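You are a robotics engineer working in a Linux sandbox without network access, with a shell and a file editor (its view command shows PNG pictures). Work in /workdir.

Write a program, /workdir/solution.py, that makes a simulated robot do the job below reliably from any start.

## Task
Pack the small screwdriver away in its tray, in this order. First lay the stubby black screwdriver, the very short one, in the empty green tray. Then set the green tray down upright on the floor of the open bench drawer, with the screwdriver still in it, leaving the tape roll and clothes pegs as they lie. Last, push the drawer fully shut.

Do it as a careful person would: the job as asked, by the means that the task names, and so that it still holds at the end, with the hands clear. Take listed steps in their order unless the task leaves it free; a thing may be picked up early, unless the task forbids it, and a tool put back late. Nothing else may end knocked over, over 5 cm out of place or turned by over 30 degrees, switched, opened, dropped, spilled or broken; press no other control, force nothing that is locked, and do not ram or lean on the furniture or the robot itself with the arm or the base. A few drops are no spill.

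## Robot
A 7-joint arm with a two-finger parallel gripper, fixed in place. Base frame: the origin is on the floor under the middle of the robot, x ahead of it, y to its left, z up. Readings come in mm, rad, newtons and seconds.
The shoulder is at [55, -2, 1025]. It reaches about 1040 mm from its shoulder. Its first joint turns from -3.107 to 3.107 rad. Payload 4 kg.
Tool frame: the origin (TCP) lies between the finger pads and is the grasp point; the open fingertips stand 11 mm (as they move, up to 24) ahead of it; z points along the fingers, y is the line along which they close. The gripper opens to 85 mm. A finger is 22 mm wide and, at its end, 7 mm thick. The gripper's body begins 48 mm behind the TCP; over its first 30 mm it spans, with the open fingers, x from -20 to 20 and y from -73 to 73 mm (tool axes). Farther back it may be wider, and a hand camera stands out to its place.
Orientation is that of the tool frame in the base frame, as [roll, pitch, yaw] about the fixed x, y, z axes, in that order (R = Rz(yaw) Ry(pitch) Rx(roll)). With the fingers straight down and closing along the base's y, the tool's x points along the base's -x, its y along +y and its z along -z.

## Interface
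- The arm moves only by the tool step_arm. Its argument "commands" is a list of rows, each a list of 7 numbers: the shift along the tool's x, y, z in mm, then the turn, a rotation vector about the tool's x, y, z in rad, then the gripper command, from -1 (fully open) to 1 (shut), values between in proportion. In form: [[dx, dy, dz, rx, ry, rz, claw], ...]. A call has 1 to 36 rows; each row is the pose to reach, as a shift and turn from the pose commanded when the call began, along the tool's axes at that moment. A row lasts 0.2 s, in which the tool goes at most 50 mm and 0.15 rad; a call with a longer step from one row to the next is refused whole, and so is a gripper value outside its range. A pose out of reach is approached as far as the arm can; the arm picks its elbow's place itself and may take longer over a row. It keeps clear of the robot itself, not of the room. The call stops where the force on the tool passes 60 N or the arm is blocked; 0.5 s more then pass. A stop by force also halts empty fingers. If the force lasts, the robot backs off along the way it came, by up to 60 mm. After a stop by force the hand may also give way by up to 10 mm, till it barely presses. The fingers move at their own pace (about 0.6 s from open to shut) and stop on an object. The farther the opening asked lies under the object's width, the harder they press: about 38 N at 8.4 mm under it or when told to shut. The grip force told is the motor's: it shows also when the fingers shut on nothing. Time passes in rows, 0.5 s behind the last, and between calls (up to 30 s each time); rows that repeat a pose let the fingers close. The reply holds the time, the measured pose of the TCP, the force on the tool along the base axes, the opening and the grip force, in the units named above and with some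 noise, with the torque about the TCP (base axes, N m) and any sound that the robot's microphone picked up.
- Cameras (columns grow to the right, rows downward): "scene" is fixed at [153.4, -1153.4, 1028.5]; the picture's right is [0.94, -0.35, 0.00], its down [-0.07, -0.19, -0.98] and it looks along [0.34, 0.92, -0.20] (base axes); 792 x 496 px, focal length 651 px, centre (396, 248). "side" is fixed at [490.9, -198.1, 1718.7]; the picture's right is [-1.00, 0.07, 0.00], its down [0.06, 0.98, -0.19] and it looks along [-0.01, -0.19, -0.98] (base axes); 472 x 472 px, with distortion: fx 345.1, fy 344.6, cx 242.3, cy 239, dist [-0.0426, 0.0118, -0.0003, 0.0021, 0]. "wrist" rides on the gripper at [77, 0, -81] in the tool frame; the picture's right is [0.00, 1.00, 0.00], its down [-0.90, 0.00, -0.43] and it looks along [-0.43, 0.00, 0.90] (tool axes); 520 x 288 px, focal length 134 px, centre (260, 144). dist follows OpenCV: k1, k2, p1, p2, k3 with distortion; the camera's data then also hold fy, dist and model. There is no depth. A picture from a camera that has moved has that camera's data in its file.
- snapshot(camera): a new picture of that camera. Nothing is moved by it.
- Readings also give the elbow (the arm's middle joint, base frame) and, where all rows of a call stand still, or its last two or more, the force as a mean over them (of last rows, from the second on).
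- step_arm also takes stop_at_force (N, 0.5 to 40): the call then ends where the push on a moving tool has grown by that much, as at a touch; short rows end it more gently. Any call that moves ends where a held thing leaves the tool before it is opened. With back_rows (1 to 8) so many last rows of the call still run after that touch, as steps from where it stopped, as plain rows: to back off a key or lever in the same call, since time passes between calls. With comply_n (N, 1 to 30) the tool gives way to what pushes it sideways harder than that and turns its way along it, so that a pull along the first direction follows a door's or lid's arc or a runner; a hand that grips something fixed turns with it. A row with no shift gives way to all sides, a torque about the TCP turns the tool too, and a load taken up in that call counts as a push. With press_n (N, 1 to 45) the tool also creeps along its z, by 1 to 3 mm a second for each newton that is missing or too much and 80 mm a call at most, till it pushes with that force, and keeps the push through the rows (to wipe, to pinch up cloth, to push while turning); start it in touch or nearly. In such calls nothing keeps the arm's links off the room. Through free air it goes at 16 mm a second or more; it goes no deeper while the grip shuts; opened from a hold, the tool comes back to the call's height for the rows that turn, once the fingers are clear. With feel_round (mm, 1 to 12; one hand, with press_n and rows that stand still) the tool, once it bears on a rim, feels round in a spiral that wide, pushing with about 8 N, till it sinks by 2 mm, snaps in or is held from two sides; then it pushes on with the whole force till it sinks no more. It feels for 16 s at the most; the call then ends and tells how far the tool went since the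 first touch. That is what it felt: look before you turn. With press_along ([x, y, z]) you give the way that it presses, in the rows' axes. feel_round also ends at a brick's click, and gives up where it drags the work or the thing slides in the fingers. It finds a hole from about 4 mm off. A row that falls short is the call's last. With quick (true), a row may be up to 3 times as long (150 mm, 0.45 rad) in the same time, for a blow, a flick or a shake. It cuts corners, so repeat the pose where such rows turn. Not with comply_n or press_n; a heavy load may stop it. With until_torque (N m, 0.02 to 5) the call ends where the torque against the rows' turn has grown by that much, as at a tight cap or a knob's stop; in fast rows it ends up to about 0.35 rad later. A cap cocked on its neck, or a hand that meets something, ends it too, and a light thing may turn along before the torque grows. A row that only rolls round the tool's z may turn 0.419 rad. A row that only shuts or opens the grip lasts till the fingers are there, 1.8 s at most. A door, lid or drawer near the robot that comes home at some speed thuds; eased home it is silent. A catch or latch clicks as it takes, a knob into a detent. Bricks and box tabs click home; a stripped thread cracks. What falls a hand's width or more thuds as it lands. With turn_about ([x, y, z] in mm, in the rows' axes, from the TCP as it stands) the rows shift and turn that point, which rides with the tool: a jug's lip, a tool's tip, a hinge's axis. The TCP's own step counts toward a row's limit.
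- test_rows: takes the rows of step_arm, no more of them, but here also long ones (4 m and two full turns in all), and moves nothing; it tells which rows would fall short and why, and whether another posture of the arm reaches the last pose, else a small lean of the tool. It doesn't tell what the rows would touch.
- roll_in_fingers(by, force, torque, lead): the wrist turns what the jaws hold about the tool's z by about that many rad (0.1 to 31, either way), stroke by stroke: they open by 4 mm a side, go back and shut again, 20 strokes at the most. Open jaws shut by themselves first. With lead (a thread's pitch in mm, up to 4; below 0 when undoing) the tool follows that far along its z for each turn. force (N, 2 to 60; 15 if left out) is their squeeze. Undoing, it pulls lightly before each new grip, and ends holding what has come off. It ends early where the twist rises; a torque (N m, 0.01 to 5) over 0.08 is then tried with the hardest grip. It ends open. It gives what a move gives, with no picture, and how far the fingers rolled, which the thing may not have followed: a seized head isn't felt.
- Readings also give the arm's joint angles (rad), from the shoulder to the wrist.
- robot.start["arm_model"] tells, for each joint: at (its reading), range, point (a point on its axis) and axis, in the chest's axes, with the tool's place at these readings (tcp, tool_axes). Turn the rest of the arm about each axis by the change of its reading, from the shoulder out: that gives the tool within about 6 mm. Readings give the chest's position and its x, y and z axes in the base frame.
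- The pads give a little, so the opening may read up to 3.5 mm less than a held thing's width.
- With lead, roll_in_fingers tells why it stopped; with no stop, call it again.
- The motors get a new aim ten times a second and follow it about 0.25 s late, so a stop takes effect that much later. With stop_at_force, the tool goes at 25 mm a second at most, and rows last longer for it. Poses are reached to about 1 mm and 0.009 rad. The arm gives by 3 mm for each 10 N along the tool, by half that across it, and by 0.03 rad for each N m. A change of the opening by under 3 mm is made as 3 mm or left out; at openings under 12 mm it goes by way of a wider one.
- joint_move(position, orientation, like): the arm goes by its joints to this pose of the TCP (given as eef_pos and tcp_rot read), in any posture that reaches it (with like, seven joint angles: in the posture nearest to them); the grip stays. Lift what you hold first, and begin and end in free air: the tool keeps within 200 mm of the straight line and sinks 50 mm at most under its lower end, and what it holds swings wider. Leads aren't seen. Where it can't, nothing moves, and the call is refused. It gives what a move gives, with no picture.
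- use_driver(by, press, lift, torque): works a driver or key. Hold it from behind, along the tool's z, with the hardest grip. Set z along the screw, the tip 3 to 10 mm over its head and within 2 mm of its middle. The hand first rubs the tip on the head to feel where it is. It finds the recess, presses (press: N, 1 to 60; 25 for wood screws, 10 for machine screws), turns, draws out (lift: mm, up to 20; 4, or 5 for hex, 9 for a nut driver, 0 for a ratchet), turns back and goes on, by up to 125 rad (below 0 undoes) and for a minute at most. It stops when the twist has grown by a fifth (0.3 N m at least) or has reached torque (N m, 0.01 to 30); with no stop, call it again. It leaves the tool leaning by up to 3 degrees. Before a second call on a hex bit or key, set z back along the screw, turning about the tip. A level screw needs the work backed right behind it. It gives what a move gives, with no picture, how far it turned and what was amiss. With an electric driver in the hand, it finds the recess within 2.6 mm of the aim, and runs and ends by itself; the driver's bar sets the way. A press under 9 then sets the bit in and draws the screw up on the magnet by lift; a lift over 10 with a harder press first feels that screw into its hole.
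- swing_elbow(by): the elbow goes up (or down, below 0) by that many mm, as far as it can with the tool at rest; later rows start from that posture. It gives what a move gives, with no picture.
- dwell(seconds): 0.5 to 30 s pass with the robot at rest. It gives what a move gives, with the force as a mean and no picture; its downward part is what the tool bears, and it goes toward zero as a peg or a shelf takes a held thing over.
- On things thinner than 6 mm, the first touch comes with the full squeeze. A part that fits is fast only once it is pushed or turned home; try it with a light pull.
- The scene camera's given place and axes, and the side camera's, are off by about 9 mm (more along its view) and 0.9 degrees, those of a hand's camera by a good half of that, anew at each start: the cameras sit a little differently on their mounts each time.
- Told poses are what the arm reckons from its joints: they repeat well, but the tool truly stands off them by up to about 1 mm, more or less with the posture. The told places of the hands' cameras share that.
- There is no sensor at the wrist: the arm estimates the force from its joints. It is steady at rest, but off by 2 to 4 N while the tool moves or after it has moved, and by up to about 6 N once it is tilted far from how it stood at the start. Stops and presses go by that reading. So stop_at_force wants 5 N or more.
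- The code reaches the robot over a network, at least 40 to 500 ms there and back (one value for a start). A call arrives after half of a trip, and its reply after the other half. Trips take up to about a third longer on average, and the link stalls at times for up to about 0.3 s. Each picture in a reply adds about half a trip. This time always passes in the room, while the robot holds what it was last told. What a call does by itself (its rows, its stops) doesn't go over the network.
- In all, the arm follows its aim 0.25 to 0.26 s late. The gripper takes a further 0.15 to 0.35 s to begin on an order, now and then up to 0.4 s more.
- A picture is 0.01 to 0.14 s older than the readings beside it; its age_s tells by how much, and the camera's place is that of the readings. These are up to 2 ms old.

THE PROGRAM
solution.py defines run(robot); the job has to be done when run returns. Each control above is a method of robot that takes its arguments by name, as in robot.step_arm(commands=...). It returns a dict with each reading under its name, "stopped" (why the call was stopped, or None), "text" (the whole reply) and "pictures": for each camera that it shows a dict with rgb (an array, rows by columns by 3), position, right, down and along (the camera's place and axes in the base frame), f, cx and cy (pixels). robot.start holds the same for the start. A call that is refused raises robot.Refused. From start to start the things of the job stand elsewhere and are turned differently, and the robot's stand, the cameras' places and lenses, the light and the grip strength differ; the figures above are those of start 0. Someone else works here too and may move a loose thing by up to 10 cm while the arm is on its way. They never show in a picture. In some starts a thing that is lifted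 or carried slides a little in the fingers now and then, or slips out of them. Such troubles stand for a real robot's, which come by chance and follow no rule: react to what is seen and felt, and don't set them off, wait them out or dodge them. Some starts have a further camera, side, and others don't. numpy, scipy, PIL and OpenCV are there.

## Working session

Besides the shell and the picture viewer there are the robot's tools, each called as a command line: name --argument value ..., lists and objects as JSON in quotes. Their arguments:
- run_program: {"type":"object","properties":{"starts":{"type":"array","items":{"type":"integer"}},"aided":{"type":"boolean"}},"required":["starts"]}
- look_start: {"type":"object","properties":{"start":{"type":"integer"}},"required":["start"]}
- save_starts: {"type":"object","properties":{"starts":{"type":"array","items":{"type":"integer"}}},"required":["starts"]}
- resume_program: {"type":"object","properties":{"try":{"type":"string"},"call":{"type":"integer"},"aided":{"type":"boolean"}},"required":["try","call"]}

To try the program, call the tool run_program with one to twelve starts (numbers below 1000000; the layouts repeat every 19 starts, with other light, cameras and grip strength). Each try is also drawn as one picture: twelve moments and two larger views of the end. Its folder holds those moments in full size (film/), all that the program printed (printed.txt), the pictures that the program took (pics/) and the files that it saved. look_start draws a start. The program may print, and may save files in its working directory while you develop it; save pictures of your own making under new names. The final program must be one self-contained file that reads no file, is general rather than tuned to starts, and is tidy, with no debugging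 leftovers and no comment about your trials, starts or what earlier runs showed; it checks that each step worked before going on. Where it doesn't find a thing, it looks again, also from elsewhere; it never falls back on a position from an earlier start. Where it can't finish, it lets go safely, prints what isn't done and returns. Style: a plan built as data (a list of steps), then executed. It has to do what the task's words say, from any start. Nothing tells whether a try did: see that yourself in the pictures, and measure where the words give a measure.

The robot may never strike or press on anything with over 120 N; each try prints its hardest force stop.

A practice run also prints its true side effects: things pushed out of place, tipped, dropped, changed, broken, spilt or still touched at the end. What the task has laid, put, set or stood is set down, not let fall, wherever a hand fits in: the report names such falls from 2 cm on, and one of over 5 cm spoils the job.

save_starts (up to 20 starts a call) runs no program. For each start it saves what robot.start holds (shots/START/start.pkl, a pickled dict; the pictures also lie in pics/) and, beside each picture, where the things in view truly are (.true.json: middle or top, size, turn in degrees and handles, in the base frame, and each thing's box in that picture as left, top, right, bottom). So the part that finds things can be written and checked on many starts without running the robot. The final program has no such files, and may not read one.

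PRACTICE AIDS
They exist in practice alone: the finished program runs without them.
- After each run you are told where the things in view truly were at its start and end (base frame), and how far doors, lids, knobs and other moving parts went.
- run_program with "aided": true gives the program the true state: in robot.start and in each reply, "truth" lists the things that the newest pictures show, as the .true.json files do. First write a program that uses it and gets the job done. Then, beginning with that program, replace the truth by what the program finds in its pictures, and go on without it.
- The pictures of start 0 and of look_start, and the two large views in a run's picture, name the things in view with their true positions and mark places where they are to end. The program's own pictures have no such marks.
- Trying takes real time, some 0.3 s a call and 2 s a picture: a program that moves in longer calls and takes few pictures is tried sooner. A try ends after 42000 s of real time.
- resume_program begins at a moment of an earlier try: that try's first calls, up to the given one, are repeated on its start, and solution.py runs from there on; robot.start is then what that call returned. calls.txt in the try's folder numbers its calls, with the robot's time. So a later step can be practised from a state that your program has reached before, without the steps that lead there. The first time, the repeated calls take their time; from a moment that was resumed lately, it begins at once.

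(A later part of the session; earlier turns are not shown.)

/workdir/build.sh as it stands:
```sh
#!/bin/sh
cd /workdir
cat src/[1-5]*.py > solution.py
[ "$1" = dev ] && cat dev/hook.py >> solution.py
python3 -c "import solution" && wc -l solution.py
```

run_program --starts '[8,12,11]' --aided true

```text
start 8: the program ran to its end; ended at 155 s after 63 calls; force stops 0; side effects: none; picture: runs/034_start8/film.png
truly, at the start (base frame, mm): stubby screwdriver middle [603.0, 320.0, 765.0], turned -45.0 degrees; the green parts tray top [779.0, 267.0, 753.0], turned -114.0 degrees; green parts tray middle [779.0, 267.0, 762.0], turned -114.0 degrees; the right bench drawer top [644.0, 49.0, 600.0], turned -45.0 degrees; right bench drawer middle [640.0, 45.0, 623.0], slid to 250.0 (shut 0.0, open 330.0)
truly, at the end (base frame, mm): stubby screwdriver middle [891.0, 84.0, 619.0], turned -45.0 degrees; green parts tray middle [891.0, 82.0, 612.0], turned -135.0 degrees; right bench drawer middle [817.0, 222.0, 623.0], slid to -0.0 (shut 0.0, open 330.0); jaw of the blue spare peg middle [758.0, 190.0, 615.0], turned to -0.0 degrees (shut 0.0, open 22.0); clothes peg middle [755.0, 193.0, 601.0], turned -45.0 degrees; jaw of the red spare peg middle [801.0, 218.0, 615.0], turned to -0.0 degrees (shut 0.0, open 22.0); clothes peg middle [797.0, 221.0, 601.0], turned -35.0 degrees; jaw of the yellow spare peg middle [843.0, 247.0, 615.0], turned to -0.0 degrees (shut 0.0, open 22.0); clothes peg middle [839.0, 249.0, 601.0], turned -25.0 degrees; masking tape middle [686.0, 332.0, 612.0], turned -45.0 degrees
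truly, parts that move: right bench drawer slides from 0 (shut) to 330 (open) mm: 250 at the start, -0 to 250 on the way, -0 at the end; jaw of the blue spare peg turns from 0 (shut) to 22 (open) degrees: -0 at the start, -0 to -0 on the way, -0 at the end; jaw of the red spare peg turns from 0 (shut) to 22 (open) degrees: -0 at the start, -0 to -0 on the way, -0 at the end; jaw of the yellow spare peg turns from 0 (shut) to 22 (open) degrees: -0 at the start, -0 to -0 on the way, -0 at the end
Could not push the drawer shut: injected.
Done: the screwdriver is in the tray, the tray is in the drawer and the drawer is shut.

start 12: the program ran to its end; ended at 144 s after 60 calls; force stops 0; side effects: none; picture: runs/034_start12/film.png
truly, at the start (base frame, mm): stubby screwdriver middle [532.0, 391.0, 765.0], turned -45.0 degrees; the green parts tray top [626.0, 288.0, 753.0], turned 46.0 degrees; green parts tray middle [626.0, 288.0, 762.0], turned 46.0 degrees; the right bench drawer top [574.0, 120.0, 600.0], turned -45.0 degrees; right bench drawer middle [570.0, 116.0, 623.0], slid to 250.0 (shut 0.0, open 330.0); masking tape middle [438.0, 226.0, 612.0], turned -45.0 degrees; jaw of the blue spare peg middle [510.0, 84.0, 615.0], turned to -0.0 degrees (shut 0.0, open 22.0); jaw of the red spare peg middle [553.0, 112.0, 615.0], turned to -0.0 degrees (shut 0.0, open 22.0); clothes peg middle [507.0, 87.0, 601.0], turned -45.0 degrees
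truly, at the end (base frame, mm): stubby screwdriver middle [800.0, 175.0, 619.0], turned -45.0 degrees; green parts tray middle [801.0, 173.0, 612.0], turned 45.0 degrees; right bench drawer middle [746.0, 293.0, 623.0], slid to -0.0 (shut 0.0, open 330.0); jaw of the blue spare peg middle [687.0, 261.0, 615.0], turned to -0.0 degrees (shut 0.0, open 22.0); clothes peg middle [684.0, 264.0, 601.0], turned -45.0 degrees; jaw of the red spare peg middle [730.0, 289.0, 615.0], turned to -0.0 degrees (shut 0.0, open 22.0); clothes peg middle [726.0, 292.0, 601.0], turned -35.0 degrees; jaw of the yellow spare peg middle [772.0, 318.0, 615.0], turned to -0.0 degrees (shut 0.0, open 22.0); clothes peg middle [768.0, 320.0, 601.0], turned -25.0 degrees; masking tape middle [615.0, 403.0, 612.0], turned -45.0 degrees
truly, parts that move: right bench drawer slides from 0 (shut) to 330 (open) mm: 250 at the start, -0 to 250 on the way, -0 at the end; jaw of the blue spare peg turns from 0 (shut) to 22 (open) degrees: -0 at the start, -0 to -0 on the way, -0 at the end; jaw of the red spare peg turns from 0 (shut) to 22 (open) degrees: -0 at the start, -0 to -0 on the way, -0 at the end; jaw of the yellow spare peg turns from 0 (shut) to 22 (open) degrees: -0 at the start, -0 to -0 on the way, -0 at the end
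Could not push the drawer shut: injected.
Done: the screwdriver is in the tray, the tray is in the drawer and the drawer is shut.

start 11: the program ran to its end; ended at 203 s after 77 calls; force stops 0; side effects: none; picture: runs/034_start11/film.png
truly, at the start (base frame, mm): stubby screwdriver middle [886.0, -108.0, 765.0], turned -135.0 degrees; the green parts tray top [771.0, -386.0, 753.0], turned -19.0 degrees; green parts tray middle [771.0, -386.0, 762.0], turned -19.0 degrees; the right bench drawer top [614.0, -149.0, 600.0], turned -135.0 degrees; right bench drawer middle [610.0, -145.0, 623.0], slid to 250.0 (shut 0.0, open 330.0)
truly, at the end (base frame, mm): stubby screwdriver middle [651.0, -386.0, 619.0], turned 165.0 degrees; green parts tray middle [647.0, -399.0, 612.0], turned -106.0 degrees; right bench drawer middle [787.0, -322.0, 623.0], slid to -0.0 (shut 0.0, open 330.0); jaw of the blue spare peg middle [755.0, -263.0, 615.0], turned to -0.0 degrees (shut 0.0, open 22.0); jaw of the red spare peg middle [784.0, -306.0, 615.0], turned to -0.0 degrees (shut 0.0, open 22.0); jaw of the yellow spare peg middle [812.0, -348.0, 615.0], turned to -0.0 degrees (shut 0.0, open 22.0); clothes peg middle [814.0, -344.0, 601.0], turned -115.0 degrees; masking tape middle [898.0, -191.0, 612.0], turned -135.0 degrees
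truly, parts that move: right bench drawer slides from 0 (shut) to 330 (open) mm: 250 at the start, -0 to 250 on the way, -0 at the end; jaw of the blue spare peg turns from 0 (shut) to 22 (open) degrees: -0 at the start, -0 to -0 on the way, -0 at the end; jaw of the red spare peg turns from 0 (shut) to 22 (open) degrees: -0 at the start, -0 to -0 on the way, -0 at the end; jaw of the yellow spare peg turns from 0 (shut) to 22 (open) degrees: -0 at the start, -0 to -0 on the way, -0 at the end; tilt tension knob turns from 0 (shut) to 1080 (open) degrees: 360 at the start, 360 to 360 on the way, 360 at the end
Could not set the tray down in the drawer: the hand met something on its way down.
Done: the screwdriver is in the tray, the tray is in the drawer and the drawer is shut.
```

```bash
cd /workdir && for s in 8 12; do echo == $s $(grep -c joint_move runs/034_start$s/calls.txt); grep -B1 -A7 "INJECT flip" runs/034_start$s/log.txt | sed 's/F \[[^]]*\]//' | cut -c1-130; done; echo $(grep -c joint_move runs/034_start11/calls.txt); grep raised runs/034_start11/log.txt; ./build.sh; md5sum solution.py; awk 'length>140' solution.py | wc -l; python3 -m pyflakes solution.py 2>/dev/null; grep -n "open(\|pickle\|truth\|INJECT" solution.py
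```

```text
== 8 1
     t94.7 n12 at [ 779.3 -104.1  860.4] err [0.4 0.1 0.4]  w 22.1 q [-0.3  1.  -0.2  1.9 -0.  -1.   0.2]   
INJECT flip
   raised injected
  > regroup
  > let_go
     t95.5 n1 at [ 779.3 -104.3  870.6] err [ 0.  -0.2  0.2]  w 22.1 q [-0.3  1.  -0.2  1.9 -0.  -1.   0.2]   
     t98.0 n9 at [ 779.  -104.1  990. ] err [-0.3  0.2  0. ]  w 22.1 q [-0.3  0.7 -0.2  1.9 -0.1 -0.7  0.2]   
  > find
     t106.9 n6 at [629.7 -82.5 854.1] err [ 0.1 -0.   0.1]  w 22.1 q [ 0.1  0.6  0.4  1.8 -0.7  0.3  0.6]   
== 12 1
     t83.5 n12 at [687.9  -3.8 860.8] err [-0.3 -0.3  0.8]  w 22.0 q [-0.4  1.  -0.5  2.2 -0.1 -1.3  0.4]   
INJECT flip
   raised injected
  > regroup
  > let_go
     t84.3 n1 at [687.5  -4.6 869.8] err [-0.4 -0.8 -1. ]  w 22.0 q [-0.4  1.  -0.5  2.2 -0.1 -1.3  0.4]   
     t86.9 n10 at [687.4  -4.2 990.8] err [-0.1  0.4  0.8]  w 22.0 q [-0.4  0.6 -0.6  2.2 -0.2 -0.9  0.4]   
  > find
     t96.7 n6 at [536.5  -2.8 854.5] err [-0.3 -0.5  0.5]  w 22.0 q [ 0.2  0.5  0.3  2.2 -0.9  0.2  0.9]   
1
   raised the hand met something on its way down
1338 solution.py
23e810d3d01f42282cef7bc49920f4c6  solution.py
0
```

run_program --starts '[2033,2034,2035,2036,2037,2038,2039,2040,2041]'

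```text
start 2033: the program ran to its end; ended at 130 s after 51 calls; force stops 0; side effects: none; picture: runs/035_start2033/film.png
truly, at the start (base frame, mm): stubby screwdriver middle [653.0, -150.0, 765.0], turned -90.0 degrees; the green parts tray top [694.0, -521.0, 753.0], turned 117.0 degrees; green parts tray middle [694.0, -521.0, 762.0], turned 117.0 degrees; the right bench drawer top [490.0, -371.0, 600.0], turned -90.0 degrees; right bench drawer middle [485.0, -371.0, 623.0], slid to 250.0 (shut 0.0, open 330.0); masking tape middle [470.0, -200.0, 612.0], turned -90.0 degrees; jaw of the red spare peg middle [470.0, -362.0, 615.0], turned to -0.0 degrees (shut 0.0, open 22.0); jaw of the blue spare peg middle [420.0, -352.0, 615.0], turned to -0.0 degrees (shut 0.0, open 22.0); jaw of the yellow spare peg middle [521.0, -372.0, 615.0], turned to -0.0 degrees (shut 0.0, open 22.0); clothes peg middle [470.0, -358.0, 601.0], turned -80.0 degrees; clothes peg middle [420.0, -347.0, 601.0], turned -90.0 degrees; clothes peg middle [519.0, -368.0, 601.0], turned -70.0 degrees
truly, at the end (base frame, mm): stubby screwdriver middle [687.0, -528.0, 619.0], turned 149.0 degrees; green parts tray middle [688.0, -527.0, 612.0], turned 60.0 degrees; right bench drawer middle [735.0, -371.0, 623.0], slid to -0.0 (shut 0.0, open 330.0); jaw of the blue spare peg middle [670.0, -352.0, 615.0], turned to -0.0 degrees (shut 0.0, open 22.0); jaw of the red spare peg middle [720.0, -362.0, 615.0], turned to -0.0 degrees (shut 0.0, open 22.0); jaw of the yellow spare peg middle [771.0, -372.0, 615.0], turned to -0.0 degrees (shut 0.0, open 22.0); masking tape middle [720.0, -200.0, 612.0], turned -90.0 degrees
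truly, parts that move: right bench drawer slides from 0 (shut) to 330 (open) mm: 250 at the start, -0 to 250 on the way, -0 at the end; jaw of the red spare peg turns from 0 (shut) to 22 (open) degrees: -0 at the start, -0 to -0 on the way, -0 at the end; jaw of the blue spare peg turns from 0 (shut) to 22 (open) degrees: -0 at the start, -0 to -0 on the way, -0 at the end; jaw of the yellow spare peg turns from 0 (shut) to 22 (open) degrees: -0 at the start, -0 to -0 on the way, -0 at the end
Done: the screwdriver is in the tray, the tray is in the drawer and the drawer is shut.

start 2034: the program ran to its end; ended at 143 s after 50 calls; force stops 0; side effects: none; picture: runs/035_start2034/film.png
truly, at the start (base frame, mm): stubby screwdriver middle [150.0, 653.0, 765.0], turned 0.0 degrees; the green parts tray top [367.0, 681.0, 753.0], turned -157.0 degrees; green parts tray middle [367.0, 681.0, 762.0], turned -157.0 degrees; the right bench drawer top [371.0, 490.0, 600.0], turned 0.0 degrees; right bench drawer middle [371.0, 485.0, 623.0], slid to 250.0 (shut 0.0, open 330.0); masking tape middle [200.0, 470.0, 612.0], turned 0.0 degrees
truly, at the end (base frame, mm): stubby screwdriver middle [493.0, 686.0, 619.0], turned -1.0 degrees; green parts tray middle [493.0, 688.0, 612.0], turned -91.0 degrees; right bench drawer middle [371.0, 735.0, 623.0], slid to -0.0 (shut 0.0, open 330.0); jaw of the blue spare peg middle [352.0, 670.0, 615.0], turned to -0.0 degrees (shut 0.0, open 22.0); clothes peg middle [347.0, 670.0, 601.0], turned 0.0 degrees; jaw of the red spare peg middle [362.0, 720.0, 615.0], turned to -0.0 degrees (shut 0.0, open 22.0); clothes peg middle [358.0, 720.0, 601.0], turned 10.0 degrees; jaw of the yellow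 spare peg middle [372.0, 771.0, 615.0], turned to -0.0 degrees (shut 0.0, open 22.0); clothes peg middle [368.0, 769.0, 601.0], turned 20.0 degrees; masking tape middle [200.0, 720.0, 612.0], turned 0.0 degrees
truly, parts that move: right bench drawer slides from 0 (shut) to 330 (open) mm: 250 at the start, -0 to 250 on the way, -0 at the end; jaw of the blue spare peg turns from 0 (shut) to 22 (open) degrees: -0 at the start, -0 to -0 on the way, -0 at the end; jaw of the red spare peg turns from 0 (shut) to 22 (open) degrees: -0 at the start, -0 to -0 on the way, -0 at the end; jaw of the yellow spare peg turns from 0 (shut) to 22 (open) degrees: -0 at the start, -0 to -0 on the way, -0 at the end
Done: the screwdriver is in the tray, the tray is in the drawer and the drawer is shut.

start 2035: the program ran to its end; ended at 130 s after 53 calls; force stops 0; side effects: none; picture: runs/035_start2035/film.png
truly, at the start (base frame, mm): stubby screwdriver middle [638.0, 426.0, 765.0], turned -45.0 degrees; the green parts tray top [771.0, 329.0, 753.0], turned 165.0 degrees; green parts tray middle [771.0, 329.0, 762.0], turned 165.0 degrees; the right bench drawer top [680.0, 155.0, 600.0], turned -45.0 degrees; right bench drawer middle [676.0, 151.0, 623.0], slid to 250.0 (shut 0.0, open 330.0)
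truly, at the end (base frame, mm): stubby screwdriver middle [917.0, 195.0, 619.0], turned -166.0 degrees; green parts tray middle [916.0, 194.0, 612.0], turned 104.0 degrees; right bench drawer middle [852.0, 328.0, 623.0], slid to -0.0 (shut 0.0, open 330.0); jaw of the blue spare peg middle [793.0, 296.0, 615.0], turned to -0.0 degrees (shut 0.0, open 22.0); jaw of the red spare peg middle [836.0, 324.0, 615.0], turned to -0.0 degrees (shut 0.0, open 22.0); jaw of the yellow spare peg middle [878.0, 353.0, 615.0], turned to -0.0 degrees (shut 0.0, open 22.0); clothes peg middle [874.0, 355.0, 601.0], turned -25.0 degrees; masking tape middle [721.0, 439.0, 612.0], turned -45.0 degrees
truly, parts that move: right bench drawer slides from 0 (shut) to 330 (open) mm: 250 at the start, -0 to 250 on the way, -0 at the end; jaw of the blue spare peg turns from 0 (shut) to 22 (open) degrees: -0 at the start, -0 to -0 on the way, -0 at the end; jaw of the red spare peg turns from 0 (shut) to 22 (open) degrees: -0 at the start, -0 to -0 on the way, -0 at the end; jaw of the yellow spare peg turns from 0 (shut) to 22 (open) degrees: -0 at the start, -0 to -0 on the way, -0 at the end
Done: the screwdriver is in the tray, the tray is in the drawer and the drawer is shut.

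start 2036: the program ran to its end; ended at 128 s after 50 calls; force stops 0; side effects: none; picture: runs/035_start2036/film.png
truly, at the start (base frame, mm): stubby screwdriver middle [674.0, 391.0, 765.0], turned -45.0 degrees; the green parts tray top [846.0, 242.0, 753.0], turned 128.0 degrees; green parts tray middle [846.0, 242.0, 762.0], turned 128.0 degrees; the right bench drawer top [715.0, 119.0, 600.0], turned -45.0 degrees; right bench drawer middle [711.0, 115.0, 623.0], slid to 250.0 (shut 0.0, open 330.0); masking tape middle [580.0, 226.0, 612.0], turned -45.0 degrees; jaw of the blue spare peg middle [652.0, 83.0, 615.0], turned to -0.0 degrees (shut 0.0, open 22.0); jaw of the red spare peg middle [695.0, 112.0, 615.0], turned to -0.0 degrees (shut 0.0, open 22.0)
truly, at the end (base frame, mm): stubby screwdriver middle [945.0, 173.0, 619.0], turned 105.0 degrees; green parts tray middle [943.0, 174.0, 612.0], turned 15.0 degrees; right bench drawer middle [888.0, 292.0, 623.0], slid to -0.0 (shut 0.0, open 330.0); jaw of the blue spare peg middle [829.0, 260.0, 615.0], turned to -0.0 degrees (shut 0.0, open 22.0); jaw of the red spare peg middle [871.0, 289.0, 615.0], turned to -0.0 degrees (shut 0.0, open 22.0); jaw of the yellow spare peg middle [914.0, 317.0, 615.0], turned to -0.0 degrees (shut 0.0, open 22.0); clothes peg middle [910.0, 319.0, 601.0], turned -25.0 degrees; masking tape middle [757.0, 403.0, 612.0], turned -45.0 degrees
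truly, parts that move: right bench drawer slides from 0 (shut) to 330 (open) mm: 250 at the start, -0 to 250 on the way, -0 at the end; jaw of the blue spare peg turns from 0 (shut) to 22 (open) degrees: -0 at the start, -0 to -0 on the way, -0 at the end; jaw of the red spare peg turns from 0 (shut) to 22 (open) degrees: -0 at the start, -0 to -0 on the way, -0 at the end; jaw of the yellow spare peg turns from 0 (shut) to 22 (open) degrees: -0 at the start, -0 to -0 on the way, -0 at the end; left front armrest thread slides from 0 (shut) to 0 (open) mm: -0 at the start, -0 to -0 on the way, -0 at the end
Done: the screwdriver is in the tray, the tray is in the drawer and the drawer is shut.

start 2037: the program ran to its end; ended at 123 s after 51 calls; force stops 0; side effects: none; picture: runs/035_start2037/film.png
truly, at the start (base frame, mm): stubby screwdriver middle [603.0, 391.0, 765.0], turned -45.0 degrees; the green parts tray top [697.0, 327.0, 753.0], turned 26.0 degrees; green parts tray middle [697.0, 327.0, 762.0], turned 26.0 degrees; the right bench drawer top [644.0, 119.0, 600.0], turned -45.0 degrees; right bench drawer middle [640.0, 115.0, 623.0], slid to 250.0 (shut 0.0, open 330.0); jaw of the blue spare peg middle [581.0, 83.0, 615.0], turned to -0.0 degrees (shut 0.0, open 22.0)
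truly, at the end (base frame, mm): stubby screwdriver middle [855.0, 179.0, 619.0], turned -43.0 degrees; green parts tray middle [854.0, 176.0, 612.0], turned 46.0 degrees; right bench drawer middle [817.0, 292.0, 623.0], slid to -0.0 (shut 0.0, open 330.0); jaw of the blue spare peg middle [758.0, 260.0, 615.0], turned to -0.0 degrees (shut 0.0, open 22.0); clothes peg middle [755.0, 263.0, 601.0], turned -45.0 degrees; jaw of the red spare peg middle [801.0, 289.0, 615.0], turned to -0.0 degrees (shut 0.0, open 22.0); clothes peg middle [797.0, 291.0, 601.0], turned -35.0 degrees; jaw of the yellow spare peg middle [843.0, 317.0, 615.0], turned to -0.0 degrees (shut 0.0, open 22.0); masking tape middle [686.0, 403.0, 612.0], turned -45.0 degrees; clothes peg middle [839.0, 319.0, 601.0], turned -25.0 degrees
truly, parts that move: right bench drawer slides from 0 (shut) to 330 (open) mm: 250 at the start, -0 to 250 on the way, -0 at the end; jaw of the blue spare peg turns from 0 (shut) to 22 (open) degrees: -0 at the start, -0 to -0 on the way, -0 at the end; jaw of the red spare peg turns from 0 (shut) to 22 (open) degrees: -0 at the start, -0 to -0 on the way, -0 at the end; jaw of the yellow spare peg turns from 0 (shut) to 22 (open) degrees: -0 at the start, -0 to -0 on the way, -0 at the end
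Done: the screwdriver is in the tray, the tray is in the drawer and the drawer is shut.

start 2038: the program ran to its end; ended at 147 s after 53 calls; force stops 0; side effects: none; picture: runs/035_start2038/film.png
truly, at the start (base frame, mm): stubby screwdriver middle [603.0, 391.0, 765.0], turned -45.0 degrees; the green parts tray top [874.0, 105.0, 753.0], turned 133.0 degrees; green parts tray middle [874.0, 105.0, 762.0], turned 133.0 degrees; the right bench drawer top [644.0, 120.0, 600.0], turned -45.0 degrees; right bench drawer middle [640.0, 116.0, 623.0], slid to 250.0 (shut 0.0, open 330.0)
truly, at the end (base frame, mm): stubby screwdriver middle [889.0, 157.0, 619.0], turned -165.0 degrees; green parts tray middle [885.0, 158.0, 612.0], turned 105.0 degrees; right bench drawer middle [817.0, 293.0, 623.0], slid to -0.0 (shut 0.0, open 330.0); jaw of the blue spare peg middle [758.0, 261.0, 615.0], turned to -0.0 degrees (shut 0.0, open 22.0); jaw of the red spare peg middle [801.0, 289.0, 615.0], turned to -0.0 degrees (shut 0.0, open 22.0); jaw of the yellow spare peg middle [843.0, 318.0, 615.0], turned to -0.0 degrees (shut 0.0, open 22.0); clothes peg middle [839.0, 320.0, 601.0], turned -25.0 degrees; masking tape middle [686.0, 403.0, 612.0], turned -45.0 degrees
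truly, parts that move: right bench drawer slides from 0 (shut) to 330 (open) mm: 250 at the start, -0 to 250 on the way, -0 at the end; jaw of the blue spare peg turns from 0 (shut) to 22 (open) degrees: -0 at the start, -0 to -0 on the way, -0 at the end; jaw of the red spare peg turns from 0 (shut) to 22 (open) degrees: -0 at the start, -0 to -0 on the way, -0 at the end; jaw of the yellow spare peg turns from 0 (shut) to 22 (open) degrees: -0 at the start, -0 to -0 on the way, -0 at the end; left bench drawer slides from 0 (shut) to 330 (open) mm: 0 at the start, 0 to 0 on the way, 0 at the end; driver bit turns from 0 (shut) to 360 (open) degrees: 0 at the start, 0 to 0 on the way, 0 at the end
Done: the screwdriver is in the tray, the tray is in the drawer and the drawer is shut.

start 2039: the program ran to its end; ended at 145 s after 56 calls; force stops 0; side effects: none; picture: runs/035_start2039/film.png
truly, at the start (base frame, mm): stubby screwdriver middle [703.0, 550.0, 765.0], turned -90.0 degrees; the green parts tray top [825.0, 122.0, 753.0], turned -77.0 degrees; green parts tray middle [825.0, 122.0, 762.0], turned -77.0 degrees; the right bench drawer top [540.0, 329.0, 600.0], turned -90.0 degrees; right bench drawer middle [535.0, 329.0, 623.0], slid to 250.0 (shut 0.0, open 330.0); scrap of clear wrapping film middle [966.0, 25.0, 830.0], its own corners [[946.0, 62.0, 825.0], [936.0, -7.0, 825.0], [985.0, -10.0, 825.0], [994.0, 49.0, 825.0]], 87% lying open
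truly, at the end (base frame, mm): stubby screwdriver middle [740.0, 162.0, 619.0], turned 137.0 degrees; green parts tray middle [739.0, 166.0, 612.0], turned -135.0 degrees; right bench drawer middle [785.0, 329.0, 623.0], slid to -0.0 (shut 0.0, open 330.0); jaw of the blue spare peg middle [720.0, 348.0, 615.0], turned to -0.0 degrees (shut 0.0, open 22.0); jaw of the red spare peg middle [770.0, 338.0, 615.0], turned to -0.0 degrees (shut 0.0, open 22.0); jaw of the yellow spare peg middle [821.0, 328.0, 615.0], turned to -0.0 degrees (shut 0.0, open 22.0); masking tape middle [770.0, 500.0, 612.0], turned -90.0 degrees
truly, parts that move: right bench drawer slides from 0 (shut) to 330 (open) mm: 250 at the start, -0 to 250 on the way, -0 at the end; jaw of the blue spare peg turns from 0 (shut) to 22 (open) degrees: -0 at the start, -0 to -0 on the way, -0 at the end; jaw of the red spare peg turns from 0 (shut) to 22 (open) degrees: -0 at the start, -0 to -0 on the way, -0 at the end; jaw of the yellow spare peg turns from 0 (shut) to 22 (open) degrees: -0 at the start, -0 to -0 on the way, -0 at the end; tilt tension knob turns from 0 (shut) to 1080 (open) degrees: 360 at the start, 360 to 360 on the way, 360 at the end; tilt housing turns from 0 (shut) to 14 (open) degrees: -0 at the start, -0 to -0 on the way, -0 at the end
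Done: the screwdriver is in the tray, the tray is in the drawer and the drawer is shut.

start 2040: the program ran to its end; ended at 126 s after 51 calls; force stops 0; side effects: none; picture: runs/035_start2040/film.png
truly, at the start (base frame, mm): stubby screwdriver middle [150.0, 653.0, 765.0], turned 0.0 degrees; the green parts tray top [335.0, 748.0, 753.0], turned -137.0 degrees; green parts tray middle [335.0, 748.0, 762.0], turned -137.0 degrees; the right bench drawer top [371.0, 490.0, 600.0], turned 0.0 degrees; right bench drawer middle [371.0, 485.0, 623.0], slid to 250.0 (shut 0.0, open 330.0)
truly, at the end (base frame, mm): stubby screwdriver middle [512.0, 689.0, 619.0], turned -61.0 degrees; green parts tray middle [511.0, 689.0, 612.0], turned -151.0 degrees; right bench drawer middle [371.0, 735.0, 623.0], slid to -0.0 (shut 0.0, open 330.0); jaw of the blue spare peg middle [352.0, 670.0, 615.0], turned to -0.0 degrees (shut 0.0, open 22.0); jaw of the red spare peg middle [362.0, 720.0, 615.0], turned to -0.0 degrees (shut 0.0, open 22.0); jaw of the yellow spare peg middle [372.0, 771.0, 615.0], turned to -0.0 degrees (shut 0.0, open 22.0); clothes peg middle [368.0, 769.0, 601.0], turned 20.0 degrees; masking tape middle [200.0, 720.0, 612.0], turned 0.0 degrees
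truly, parts that move: right bench drawer slides from 0 (shut) to 330 (open) mm: 250 at the start, -0 to 250 on the way, -0 at the end; jaw of the blue spare peg turns from 0 (shut) to 22 (open) degrees: -0 at the start, -0 to -0 on the way, -0 at the end; jaw of the red spare peg turns from 0 (shut) to 22 (open) degrees: -0 at the start, -0 to -0 on the way, -0 at the end; jaw of the yellow spare peg turns from 0 (shut) to 22 (open) degrees: -0 at the start, -0 to -0 on the way, -0 at the end; left front armrest thread slides from 0 (shut) to 0 (open) mm: -0 at the start, -0 to -0 on the way, -0 at the end
Done: the screwdriver is in the tray, the tray is in the drawer and the drawer is shut.

start 2041: the program ran to its end; ended at 184 s after 90 calls; force stops 0; side effects: none; picture: runs/035_start2041/film.png
truly, at the start (base frame, mm): stubby screwdriver middle [603.0, 320.0, 765.0], turned -45.0 degrees; the green parts tray top [779.0, 268.0, 753.0], turned -114.0 degrees; green parts tray middle [779.0, 268.0, 762.0], turned -114.0 degrees; the right bench drawer top [644.0, 49.0, 600.0], turned -45.0 degrees; right bench drawer middle [640.0, 45.0, 623.0], slid to 250.0 (shut 0.0, open 330.0)
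truly, at the end (base frame, mm): stubby screwdriver middle [909.0, 67.0, 619.0], turned -45.0 degrees; green parts tray middle [905.0, 68.0, 612.0], turned -135.0 degrees; right bench drawer middle [817.0, 222.0, 623.0], slid to -0.0 (shut 0.0, open 330.0); jaw of the blue spare peg middle [758.0, 190.0, 615.0], turned to -0.0 degrees (shut 0.0, open 22.0); jaw of the red spare peg middle [801.0, 218.0, 615.0], turned to -0.0 degrees (shut 0.0, open 22.0); jaw of the yellow spare peg middle [843.0, 247.0, 615.0], turned to -0.0 degrees (shut 0.0, open 22.0); masking tape middle [686.0, 333.0, 612.0], turned -45.0 degrees
truly, parts that move: right bench drawer slides from 0 (shut) to 330 (open) mm: 250 at the start, -0 to 250 on the way, -0 at the end; jaw of the blue spare peg turns from 0 (shut) to 22 (open) degrees: -0 at the start, -0 to -0 on the way, -0 at the end; jaw of the red spare peg turns from 0 (shut) to 22 (open) degrees: -0 at the start, -0 to -0 on the way, -0 at the end; jaw of the yellow spare peg turns from 0 (shut) to 22 (open) degrees: -0 at the start, -0 to -0 on the way, -0 at the end
Could not lay the screwdriver in the tray: a move ended early (stopped in row 9: the held thing left the tool).
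Could not pick up the tray: the green tray has slipped out of the fingers.
Done: the screwdriver is in the tray, the tray is in the drawer and the drawer is shut.
```

run_program --starts '[2042,2043,2044,2045,2046,2047,2048,2049,2050,2051]'

```text
start 2042: the program ran to its end; ended at 123 s after 49 calls; force stops 0; side effects: none; picture: runs/036_start2042/film.png
truly, at the start (base frame, mm): stubby screwdriver middle [150.0, 653.0, 765.0], turned 0.0 degrees; the green parts tray top [166.0, 820.0, 753.0], turned 129.0 degrees; green parts tray middle [166.0, 820.0, 762.0], turned 129.0 degrees; the right bench drawer top [371.0, 490.0, 600.0], turned 0.0 degrees; right bench drawer middle [371.0, 485.0, 623.0], slid to 250.0 (shut 0.0, open 330.0); masking tape middle [200.0, 470.0, 612.0], turned 0.0 degrees
truly, at the end (base frame, mm): stubby screwdriver middle [515.0, 689.0, 619.0], turned -60.0 degrees; green parts tray middle [514.0, 689.0, 612.0], turned 30.0 degrees; right bench drawer middle [371.0, 735.0, 623.0], slid to -0.0 (shut 0.0, open 330.0); jaw of the blue spare peg middle [352.0, 670.0, 615.0], turned to -0.0 degrees (shut 0.0, open 22.0); clothes peg middle [347.0, 670.0, 601.0], turned 0.0 degrees; jaw of the red spare peg middle [362.0, 720.0, 615.0], turned to -0.0 degrees (shut 0.0, open 22.0); clothes peg middle [358.0, 720.0, 601.0], turned 10.0 degrees; jaw of the yellow spare peg middle [372.0, 771.0, 615.0], turned to -0.0 degrees (shut 0.0, open 22.0); clothes peg middle [368.0, 769.0, 601.0], turned 20.0 degrees; masking tape middle [200.0, 720.0, 612.0], turned 0.0 degrees
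truly, parts that move: right bench drawer slides from 0 (shut) to 330 (open) mm: 250 at the start, -0 to 250 on the way, -0 at the end; jaw of the blue spare peg turns from 0 (shut) to 22 (open) degrees: -0 at the start, -0 to -0 on the way, -0 at the end; jaw of the red spare peg turns from 0 (shut) to 22 (open) degrees: -0 at the start, -0 to -0 on the way, -0 at the end; jaw of the yellow spare peg turns from 0 (shut) to 22 (open) degrees: -0 at the start, -0 to -0 on the way, -0 at the end; left bench drawer slides from 0 (shut) to 330 (open) mm: 0 at the start, 0 to 0 on the way, 0 at the end; driver bit turns from 0 (shut) to 360 (open) degrees: 0 at the start, 0 to 0 on the way, 0 at the end; left front armrest thread slides from 0 (shut) to 0 (open) mm: -0 at the start, -0 to -0 on the way, -0 at the end
Done: the screwdriver is in the tray, the tray is in the drawer and the drawer is shut.

start 2043: the program ran to its end; ended at 157 s after 73 calls; force stops 0; side effects: none; picture: runs/036_start2043/film.png
truly, at the start (base frame, mm): stubby screwdriver middle [638.0, 356.0, 765.0], turned -45.0 degrees; the green parts tray top [704.0, 231.0, 753.0], turned 63.0 degrees; green parts tray middle [704.0, 231.0, 762.0], turned 63.0 degrees; the right bench drawer top [680.0, 84.0, 600.0], turned -45.0 degrees; right bench drawer middle [676.0, 80.0, 623.0], slid to 250.0 (shut 0.0, open 330.0)
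truly, at the end (base frame, mm): stubby screwdriver middle [896.0, 145.0, 619.0], turned -46.0 degrees; green parts tray middle [899.0, 142.0, 612.0], turned 45.0 degrees; right bench drawer middle [853.0, 257.0, 623.0], slid to -0.0 (shut 0.0, open 330.0); jaw of the blue spare peg middle [793.0, 225.0, 615.0], turned to -0.0 degrees (shut 0.0, open 22.0); jaw of the red spare peg middle [836.0, 254.0, 615.0], turned to -0.0 degrees (shut 0.0, open 22.0); jaw of the yellow spare peg middle [879.0, 282.0, 615.0], turned to -0.0 degrees (shut 0.0, open 22.0); masking tape middle [721.0, 368.0, 612.0], turned -45.0 degrees
truly, parts that move: right bench drawer slides from 0 (shut) to 330 (open) mm: 250 at the start, -0 to 250 on the way, -0 at the end; jaw of the blue spare peg turns from 0 (shut) to 22 (open) degrees: -0 at the start, -0 to -0 on the way, -0 at the end; jaw of the red spare peg turns from 0 (shut) to 22 (open) degrees: -0 at the start, -0 to -0 on the way, -0 at the end; jaw of the yellow spare peg turns from 0 (shut) to 22 (open) degrees: -0 at the start, -0 to -0 on the way, -0 at the end; left bench drawer slides from 0 (shut) to 330 (open) mm: 0 at the start, 0 to 0 on the way, 0 at the end
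Could not set the tray down in the drawer: a move ended early (stopped in row 1: the held thing left the tool).
Could not pick up the tray: the green tray has slipped out of the fingers.
Done: the screwdriver is in the tray, the tray is in the drawer and the drawer is shut.

start 2044: the program ran to its end; ended at 167 s after 62 calls; force stops 0; side effects: none; picture: runs/036_start2044/film.png
truly, at the start (base frame, mm): stubby screwdriver middle [886.0, -108.0, 765.0], turned -135.0 degrees; the green parts tray top [771.0, -386.0, 753.0], turned -19.0 degrees; green parts tray middle [771.0, -386.0, 762.0], turned -19.0 degrees; the right bench drawer top [614.0, -149.0, 600.0], turned -135.0 degrees; right bench drawer middle [610.0, -145.0, 623.0], slid to 250.0 (shut 0.0, open 330.0)
truly, at the end (base frame, mm): stubby screwdriver middle [650.0, -391.0, 619.0], turned 165.0 degrees; green parts tray middle [652.0, -391.0, 612.0], turned -105.0 degrees; right bench drawer middle [787.0, -322.0, 623.0], slid to -0.0 (shut 0.0, open 330.0); jaw of the blue spare peg middle [755.0, -263.0, 615.0], turned to -0.0 degrees (shut 0.0, open 22.0); clothes peg middle [758.0, -260.0, 601.0], turned -135.0 degrees; jaw of the red spare peg middle [784.0, -306.0, 615.0], turned to -0.0 degrees (shut 0.0, open 22.0); clothes peg middle [786.0, -302.0, 601.0], turned -125.0 degrees; masking tape middle [898.0, -191.0, 612.0], turned -135.0 degrees
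truly, parts that move: right bench drawer slides from 0 (shut) to 330 (open) mm: 250 at the start, -0 to 250 on the way, -0 at the end; jaw of the blue spare peg turns from 0 (shut) to 22 (open) degrees: -0 at the start, -0 to -0 on the way, -0 at the end; jaw of the red spare peg turns from 0 (shut) to 22 (open) degrees: -0 at the start, -0 to -0 on the way, -0 at the end; jaw of the yellow spare peg turns from 0 (shut) to 22 (open) degrees: -0 at the start, -0 to -0 on the way, -0 at the end; left bench drawer slides from 0 (shut) to 330 (open) mm: 0 at the start, 0 to 0 on the way, 0 at the end
Could not push the drawer shut: the arm fell short of its aim.
Done: the screwdriver is in the tray, the tray is in the drawer and the drawer is shut.

start 2045: the program ran to its end; ended at 140 s after 61 calls; force stops 0; side effects: none; picture: runs/036_start2045/film.png
truly, at the start (base frame, mm): stubby screwdriver middle [532.0, 391.0, 765.0], turned -45.0 degrees; the green parts tray top [626.0, 288.0, 753.0], turned 46.0 degrees; green parts tray middle [626.0, 288.0, 762.0], turned 46.0 degrees; the right bench drawer top [574.0, 120.0, 600.0], turned -45.0 degrees; right bench drawer middle [570.0, 116.0, 623.0], slid to 250.0 (shut 0.0, open 330.0); cross-head screw middle [468.0, 752.0, 758.0], turned -37.0 degrees; cross-head screw middle [494.0, 741.0, 758.0], turned -141.0 degrees; cross-head screw middle [455.0, 772.0, 758.0], turned -81.0 degrees; cross-head screw middle [439.0, 782.0, 758.0], turned -69.0 degrees; red screw tray middle [473.0, 771.0, 762.0], turned -45.0 degrees; cross-head screw middle [476.0, 785.0, 758.0], turned -175.0 degrees; cross-head screw middle [512.0, 762.0, 758.0], turned -9.0 degrees; masking tape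 middle [438.0, 226.0, 612.0], turned -45.0 degrees; left bench drawer middle [310.0, 729.0, 623.0], slid to 0.0 (shut 0.0, open 330.0)
truly, at the end (base frame, mm): stubby screwdriver middle [835.0, 141.0, 619.0], turned -45.0 degrees; green parts tray middle [832.0, 141.0, 612.0], turned 45.0 degrees; right bench drawer middle [746.0, 293.0, 623.0], slid to -0.0 (shut 0.0, open 330.0); jaw of the blue spare peg middle [687.0, 261.0, 615.0], turned to -0.0 degrees (shut 0.0, open 22.0); clothes peg middle [684.0, 264.0, 601.0], turned -45.0 degrees; jaw of the red spare peg middle [730.0, 289.0, 615.0], turned to -0.0 degrees (shut 0.0, open 22.0); clothes peg middle [726.0, 292.0, 601.0], turned -35.0 degrees; jaw of the yellow spare peg middle [772.0, 318.0, 615.0], turned to -0.0 degrees (shut 0.0, open 22.0); clothes peg middle [768.0, 320.0, 601.0], turned -25.0 degrees; masking tape middle [615.0, 403.0, 612.0], turned -45.0 degrees
truly, parts that move: right bench drawer slides from 0 (shut) to 330 (open) mm: 250 at the start, -0 to 250 on the way, -0 at the end; left bench drawer slides from 0 (shut) to 330 (open) mm: 0 at the start, 0 to 0 on the way, 0 at the end; jaw of the red spare peg turns from 0 (shut) to 22 (open) degrees: -0 at the start, -0 to -0 on the way, -0 at the end; jaw of the blue spare peg turns from 0 (shut) to 22 (open) degrees: -0 at the start, -0 to -0 on the way, -0 at the end; jaw of the yellow spare peg turns from 0 (shut) to 22 (open) degrees: -0 at the start, -0 to -0 on the way, -0 at the end
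Done: the screwdriver is in the tray, the tray is in the drawer and the drawer is shut.

start 2046: the program ran to its end; ended at 118 s after 50 calls; force stops 0; side effects: none; picture: runs/036_start2046/film.png
truly, at the start (base frame, mm): stubby screwdriver middle [150.0, 653.0, 765.0], turned 0.0 degrees; the green parts tray top [282.0, 623.0, 753.0], turned 47.0 degrees; green parts tray middle [282.0, 623.0, 762.0], turned 47.0 degrees; the right bench drawer top [371.0, 490.0, 600.0], turned 0.0 degrees; right bench drawer middle [371.0, 485.0, 623.0], slid to 250.0 (shut 0.0, open 330.0); masking tape middle [200.0, 470.0, 612.0], turned 0.0 degrees; jaw of the blue spare peg middle [352.0, 420.0, 615.0], turned to -0.0 degrees (shut 0.0, open 22.0); jaw of the red spare peg middle [362.0, 470.0, 615.0], turned to -0.0 degrees (shut 0.0, open 22.0); clothes peg middle [347.0, 420.0, 601.0], turned 0.0 degrees
truly, at the end (base frame, mm): stubby screwdriver middle [485.0, 690.0, 619.0], turned -1.0 degrees; green parts tray middle [485.0, 688.0, 612.0], turned 90.0 degrees; right bench drawer middle [371.0, 735.0, 623.0], slid to -0.0 (shut 0.0, open 330.0); jaw of the blue spare peg middle [352.0, 670.0, 615.0], turned to -0.0 degrees (shut 0.0, open 22.0); clothes peg middle [347.0, 670.0, 601.0], turned 0.0 degrees; jaw of the red spare peg middle [362.0, 720.0, 615.0], turned to -0.0 degrees (shut 0.0, open 22.0); clothes peg middle [358.0, 720.0, 601.0], turned 10.0 degrees; jaw of the yellow spare peg middle [372.0, 771.0, 615.0], turned to -0.0 degrees (shut 0.0, open 22.0); clothes peg middle [368.0, 769.0, 601.0], turned 20.0 degrees; masking tape middle [200.0, 720.0, 612.0], turned 0.0 degrees
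truly, parts that move: right bench drawer slides from 0 (shut) to 330 (open) mm: 250 at the start, -0 to 250 on the way, -0 at the end; jaw of the blue spare peg turns from 0 (shut) to 22 (open) degrees: -0 at the start, -0 to -0 on the way, -0 at the end; jaw of the red spare peg turns from 0 (shut) to 22 (open) degrees: -0 at the start, -0 to -0 on the way, -0 at the end; jaw of the yellow spare peg turns from 0 (shut) to 22 (open) degrees: -0 at the start, -0 to -0 on the way, -0 at the end
Done: the screwdriver is in the tray, the tray is in the drawer and the drawer is shut.

start 2047: the program ran to its end; ended at 134 s after 51 calls; force stops 0; side effects: none; picture: runs/036_start2047/film.png
truly, at the start (base frame, mm): stubby screwdriver middle [567.0, 426.0, 765.0], turned -45.0 degrees; the green parts tray top [707.0, 257.0, 753.0], turned -20.0 degrees; green parts tray middle [707.0, 257.0, 762.0], turned -20.0 degrees; the right bench drawer top [609.0, 155.0, 600.0], turned -45.0 degrees; right bench drawer middle [605.0, 151.0, 623.0], slid to 250.0 (shut 0.0, open 330.0)
truly, at the end (base frame, mm): stubby screwdriver middle [877.0, 166.0, 619.0], turned -46.0 degrees; green parts tray middle [874.0, 167.0, 612.0], turned 45.0 degrees; right bench drawer middle [782.0, 328.0, 623.0], slid to -0.0 (shut 0.0, open 330.0); jaw of the blue spare peg middle [723.0, 296.0, 615.0], turned to -0.0 degrees (shut 0.0, open 22.0); jaw of the red spare peg middle [765.0, 324.0, 615.0], turned to -0.0 degrees (shut 0.0, open 22.0); jaw of the yellow spare peg middle [808.0, 353.0, 615.0], turned to -0.0 degrees (shut 0.0, open 22.0); masking tape middle [651.0, 438.0, 612.0], turned -45.0 degrees
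truly, parts that move: right bench drawer slides from 0 (shut) to 330 (open) mm: 250 at the start, -0 to 250 on the way, -0 at the end; jaw of the blue spare peg turns from 0 (shut) to 22 (open) degrees: -0 at the start, -0 to -0 on the way, -0 at the end; jaw of the red spare peg turns from 0 (shut) to 22 (open) degrees: -0 at the start, -0 to -0 on the way, -0 at the end; jaw of the yellow spare peg turns from 0 (shut) to 22 (open) degrees: -0 at the start, -0 to -0 on the way, -0 at the end
Done: the screwdriver is in the tray, the tray is in the drawer and the drawer is shut.

start 2048: the program ran to its end; ended at 119 s after 51 calls; force stops 0; side effects: none; picture: runs/036_start2048/film.png
truly, at the start (base frame, mm): stubby screwdriver middle [603.0, 391.0, 765.0], turned -45.0 degrees; the green parts tray top [677.0, 287.0, 753.0], turned 32.0 degrees; green parts tray middle [677.0, 287.0, 762.0], turned 32.0 degrees; the right bench drawer top [644.0, 120.0, 600.0], turned -45.0 degrees; right bench drawer middle [640.0, 116.0, 623.0], slid to 250.0 (shut 0.0, open 330.0); masking tape middle [509.0, 226.0, 612.0], turned -45.0 degrees; jaw of the blue spare peg middle [581.0, 84.0, 615.0], turned to -0.0 degrees (shut 0.0, open 22.0); jaw of the red spare peg middle [624.0, 112.0, 615.0], turned to -0.0 degrees (shut 0.0, open 22.0); clothes peg middle [578.0, 87.0, 601.0], turned -45.0 degrees; jaw of the yellow spare peg middle [666.0, 141.0, 615.0], turned to -0.0 degrees (shut 0.0, open 22.0); clothes peg middle [620.0, 115.0, 601.0], turned -35.0 degrees; clothes peg middle [662.0, 143.0, 601.0], turned -25.0 degrees
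truly, at the end (base frame, mm): stubby screwdriver middle [915.0, 132.0, 619.0], turned -45.0 degrees; green parts tray middle [913.0, 131.0, 612.0], turned 45.0 degrees; right bench drawer middle [817.0, 293.0, 623.0], slid to -0.0 (shut 0.0, open 330.0); jaw of the blue spare peg middle [758.0, 261.0, 615.0], turned to -0.0 degrees (shut 0.0, open 22.0); clothes peg middle [755.0, 264.0, 601.0], turned -45.0 degrees; jaw of the red spare peg middle [801.0, 289.0, 615.0], turned to -0.0 degrees (shut 0.0, open 22.0); clothes peg middle [797.0, 292.0, 601.0], turned -35.0 degrees; jaw of the yellow spare peg middle [843.0, 318.0, 615.0], turned to -0.0 degrees (shut 0.0, open 22.0); clothes peg middle [839.0, 320.0, 601.0], turned -25.0 degrees; masking tape middle [686.0, 403.0, 612.0], turned -45.0 degrees
truly, parts that move: right bench drawer slides from 0 (shut) to 330 (open) mm: 250 at the start, -0 to 250 on the way, -0 at the end; jaw of the blue spare peg turns from 0 (shut) to 22 (open) degrees: -0 at the start, -0 to -0 on the way, -0 at the end; jaw of the red spare peg turns from 0 (shut) to 22 (open) degrees: -0 at the start, -0 to -0 on the way, -0 at the end; jaw of the yellow spare peg turns from 0 (shut) to 22 (open) degrees: -0 at the start, -0 to -0 on the way, -0 at the end; left bench drawer slides from 0 (shut) to 330 (open) mm: 0 at the start, 0 to 0 on the way, 0 at the end
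Done: the screwdriver is in the tray, the tray is in the drawer and the drawer is shut.

start 2049: the program ran to its end; ended at 136 s after 53 calls; force stops 0; side effects: none; picture: runs/036_start2049/film.png
truly, at the start (base frame, mm): stubby screwdriver middle [702.0, -100.0, 765.0], turned -90.0 degrees; the green parts tray top [774.0, -231.0, 753.0], turned -128.0 degrees; green parts tray middle [774.0, -231.0, 762.0], turned -128.0 degrees; the right bench drawer top [540.0, -321.0, 600.0], turned -90.0 degrees; right bench drawer middle [534.0, -321.0, 623.0], slid to 250.0 (shut 0.0, open 330.0); masking tape middle [520.0, -150.0, 612.0], turned -90.0 degrees
truly, at the end (base frame, mm): stubby screwdriver middle [740.0, -462.0, 619.0], turned -89.0 degrees; green parts tray middle [740.0, -461.0, 612.0], turned 180.0 degrees; right bench drawer middle [784.0, -321.0, 623.0], slid to -0.0 (shut 0.0, open 330.0); jaw of the blue spare peg middle [720.0, -302.0, 615.0], turned to -0.0 degrees (shut 0.0, open 22.0); clothes peg middle [720.0, -298.0, 601.0], turned -90.0 degrees; jaw of the red spare peg middle [770.0, -312.0, 615.0], turned to -0.0 degrees (shut 0.0, open 22.0); clothes peg middle [770.0, -308.0, 601.0], turned -80.0 degrees; jaw of the yellow spare peg middle [821.0, -322.0, 615.0], turned to -0.0 degrees (shut 0.0, open 22.0); clothes peg middle [819.0, -318.0, 601.0], turned -70.0 degrees; masking tape middle [770.0, -150.0, 612.0], turned -90.0 degrees
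truly, parts that move: right bench drawer slides from 0 (shut) to 330 (open) mm: 250 at the start, -0 to 250 on the way, -0 at the end; jaw of the blue spare peg turns from 0 (shut) to 22 (open) degrees: -0 at the start, -0 to -0 on the way, -0 at the end; jaw of the red spare peg turns from 0 (shut) to 22 (open) degrees: -0 at the start, -0 to -0 on the way, -0 at the end; jaw of the yellow spare peg turns from 0 (shut) to 22 (open) degrees: -0 at the start, -0 to -0 on the way, -0 at the end; driver bit turns from 0 (shut) to 360 (open) degrees: 0 at the start, 0 to 0 on the way, 0 at the end; left bench drawer slides from 0 (shut) to 330 (open) mm: 0 at the start, 0 to 0 on the way, 0 at the end; left front armrest thread slides from 0 (shut) to 0 (open) mm: -0 at the start, -0 to -0 on the way, -0 at the end
Done: the screwdriver is in the tray, the tray is in the drawer and the drawer is shut.

start 2050: the program ran to its end; ended at 154 s after 55 calls; force stops 0; side effects: none; picture: runs/036_start2050/film.png
truly, at the start (base frame, mm): stubby screwdriver middle [603.0, 391.0, 765.0], turned -45.0 degrees; the green parts tray top [818.0, 299.0, 753.0], turned -16.0 degrees; green parts tray middle [818.0, 299.0, 762.0], turned -16.0 degrees; the right bench drawer top [644.0, 120.0, 600.0], turned -45.0 degrees; right bench drawer middle [640.0, 116.0, 623.0], slid to 250.0 (shut 0.0, open 330.0)
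truly, at the end (base frame, mm): stubby screwdriver middle [891.0, 153.0, 619.0], turned -164.0 degrees; green parts tray middle [891.0, 152.0, 612.0], turned -75.0 degrees; right bench drawer middle [817.0, 293.0, 623.0], slid to -0.0 (shut 0.0, open 330.0); jaw of the blue spare peg middle [758.0, 261.0, 615.0], turned to -0.0 degrees (shut 0.0, open 22.0); jaw of the red spare peg middle [801.0, 289.0, 615.0], turned to -0.0 degrees (shut 0.0, open 22.0); jaw of the yellow spare peg middle [843.0, 318.0, 615.0], turned to -0.0 degrees (shut 0.0, open 22.0); clothes peg middle [839.0, 320.0, 601.0], turned -25.0 degrees; masking tape middle [686.0, 403.0, 612.0], turned -45.0 degrees
truly, parts that move: right bench drawer slides from 0 (shut) to 330 (open) mm: 250 at the start, -0 to 250 on the way, -0 at the end; jaw of the blue spare peg turns from 0 (shut) to 22 (open) degrees: -0 at the start, -0 to -0 on the way, -0 at the end; jaw of the red spare peg turns from 0 (shut) to 22 (open) degrees: -0 at the start, -0 to -0 on the way, -0 at the end; jaw of the yellow spare peg turns from 0 (shut) to 22 (open) degrees: -0 at the start, -0 to -0 on the way, -0 at the end; left front armrest thread slides from 0 (shut) to 0 (open) mm: -0 at the start, -0 to -0 on the way, -0 at the end
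Done: the screwdriver is in the tray, the tray is in the drawer and the drawer is shut.

start 2051: the program ran to its end; ended at 143 s after 57 calls; force stops 0; side effects: none; picture: runs/036_start2051/film.png
truly, at the start (base frame, mm): stubby screwdriver middle [461.0, 674.0, 765.0], turned -45.0 degrees; the green parts tray top [698.0, 423.0, 753.0], turned 128.0 degrees; green parts tray middle [698.0, 423.0, 762.0], turned 128.0 degrees; the right bench drawer top [503.0, 402.0, 600.0], turned -45.0 degrees; right bench drawer middle [499.0, 398.0, 623.0], slid to 250.0 (shut 0.0, open 330.0); jaw of the blue spare peg middle [440.0, 366.0, 615.0], turned to -0.0 degrees (shut 0.0, open 22.0); jaw of the red spare peg middle [482.0, 395.0, 615.0], turned to -0.0 degrees (shut 0.0, open 22.0); clothes peg middle [436.0, 370.0, 601.0], turned -45.0 degrees; clothes peg middle [479.0, 398.0, 601.0], turned -35.0 degrees; jaw of the yellow spare peg middle [525.0, 424.0, 615.0], turned to -0.0 degrees (shut 0.0, open 22.0); clothes peg middle [521.0, 426.0, 601.0], turned -25.0 degrees
truly, at the end (base frame, mm): stubby screwdriver middle [762.0, 427.0, 619.0], turned 91.0 degrees; green parts tray middle [761.0, 427.0, 612.0], turned 0.0 degrees; right bench drawer middle [676.0, 575.0, 623.0], slid to -0.0 (shut 0.0, open 330.0); jaw of the blue spare peg middle [616.0, 543.0, 615.0], turned to -0.0 degrees (shut 0.0, open 22.0); clothes peg middle [613.0, 546.0, 601.0], turned -45.0 degrees; jaw of the red spare peg middle [659.0, 572.0, 615.0], turned to -0.0 degrees (shut 0.0, open 22.0); clothes peg middle [655.0, 574.0, 601.0], turned -35.0 degrees; jaw of the yellow spare peg middle [702.0, 600.0, 615.0], turned to -0.0 degrees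 (shut 0.0, open 22.0); clothes peg middle [698.0, 602.0, 601.0], turned -25.0 degrees; masking tape middle [544.0, 686.0, 612.0], turned -45.0 degrees
truly, parts that move: right bench drawer slides from 0 (shut) to 330 (open) mm: 250 at the start, -0 to 250 on the way, -0 at the end; jaw of the blue spare peg turns from 0 (shut) to 22 (open) degrees: -0 at the start, -0 to -0 on the way, -0 at the end; jaw of the red spare peg turns from 0 (shut) to 22 (open) degrees: -0 at the start, -0 to -0 on the way, -0 at the end; jaw of the yellow spare peg turns from 0 (shut) to 22 (open) degrees: -0 at the start, -0 to -0 on the way, -0 at the end
Done: the screwdriver is in the tray, the tray is in the drawer and the drawer is shut.
```

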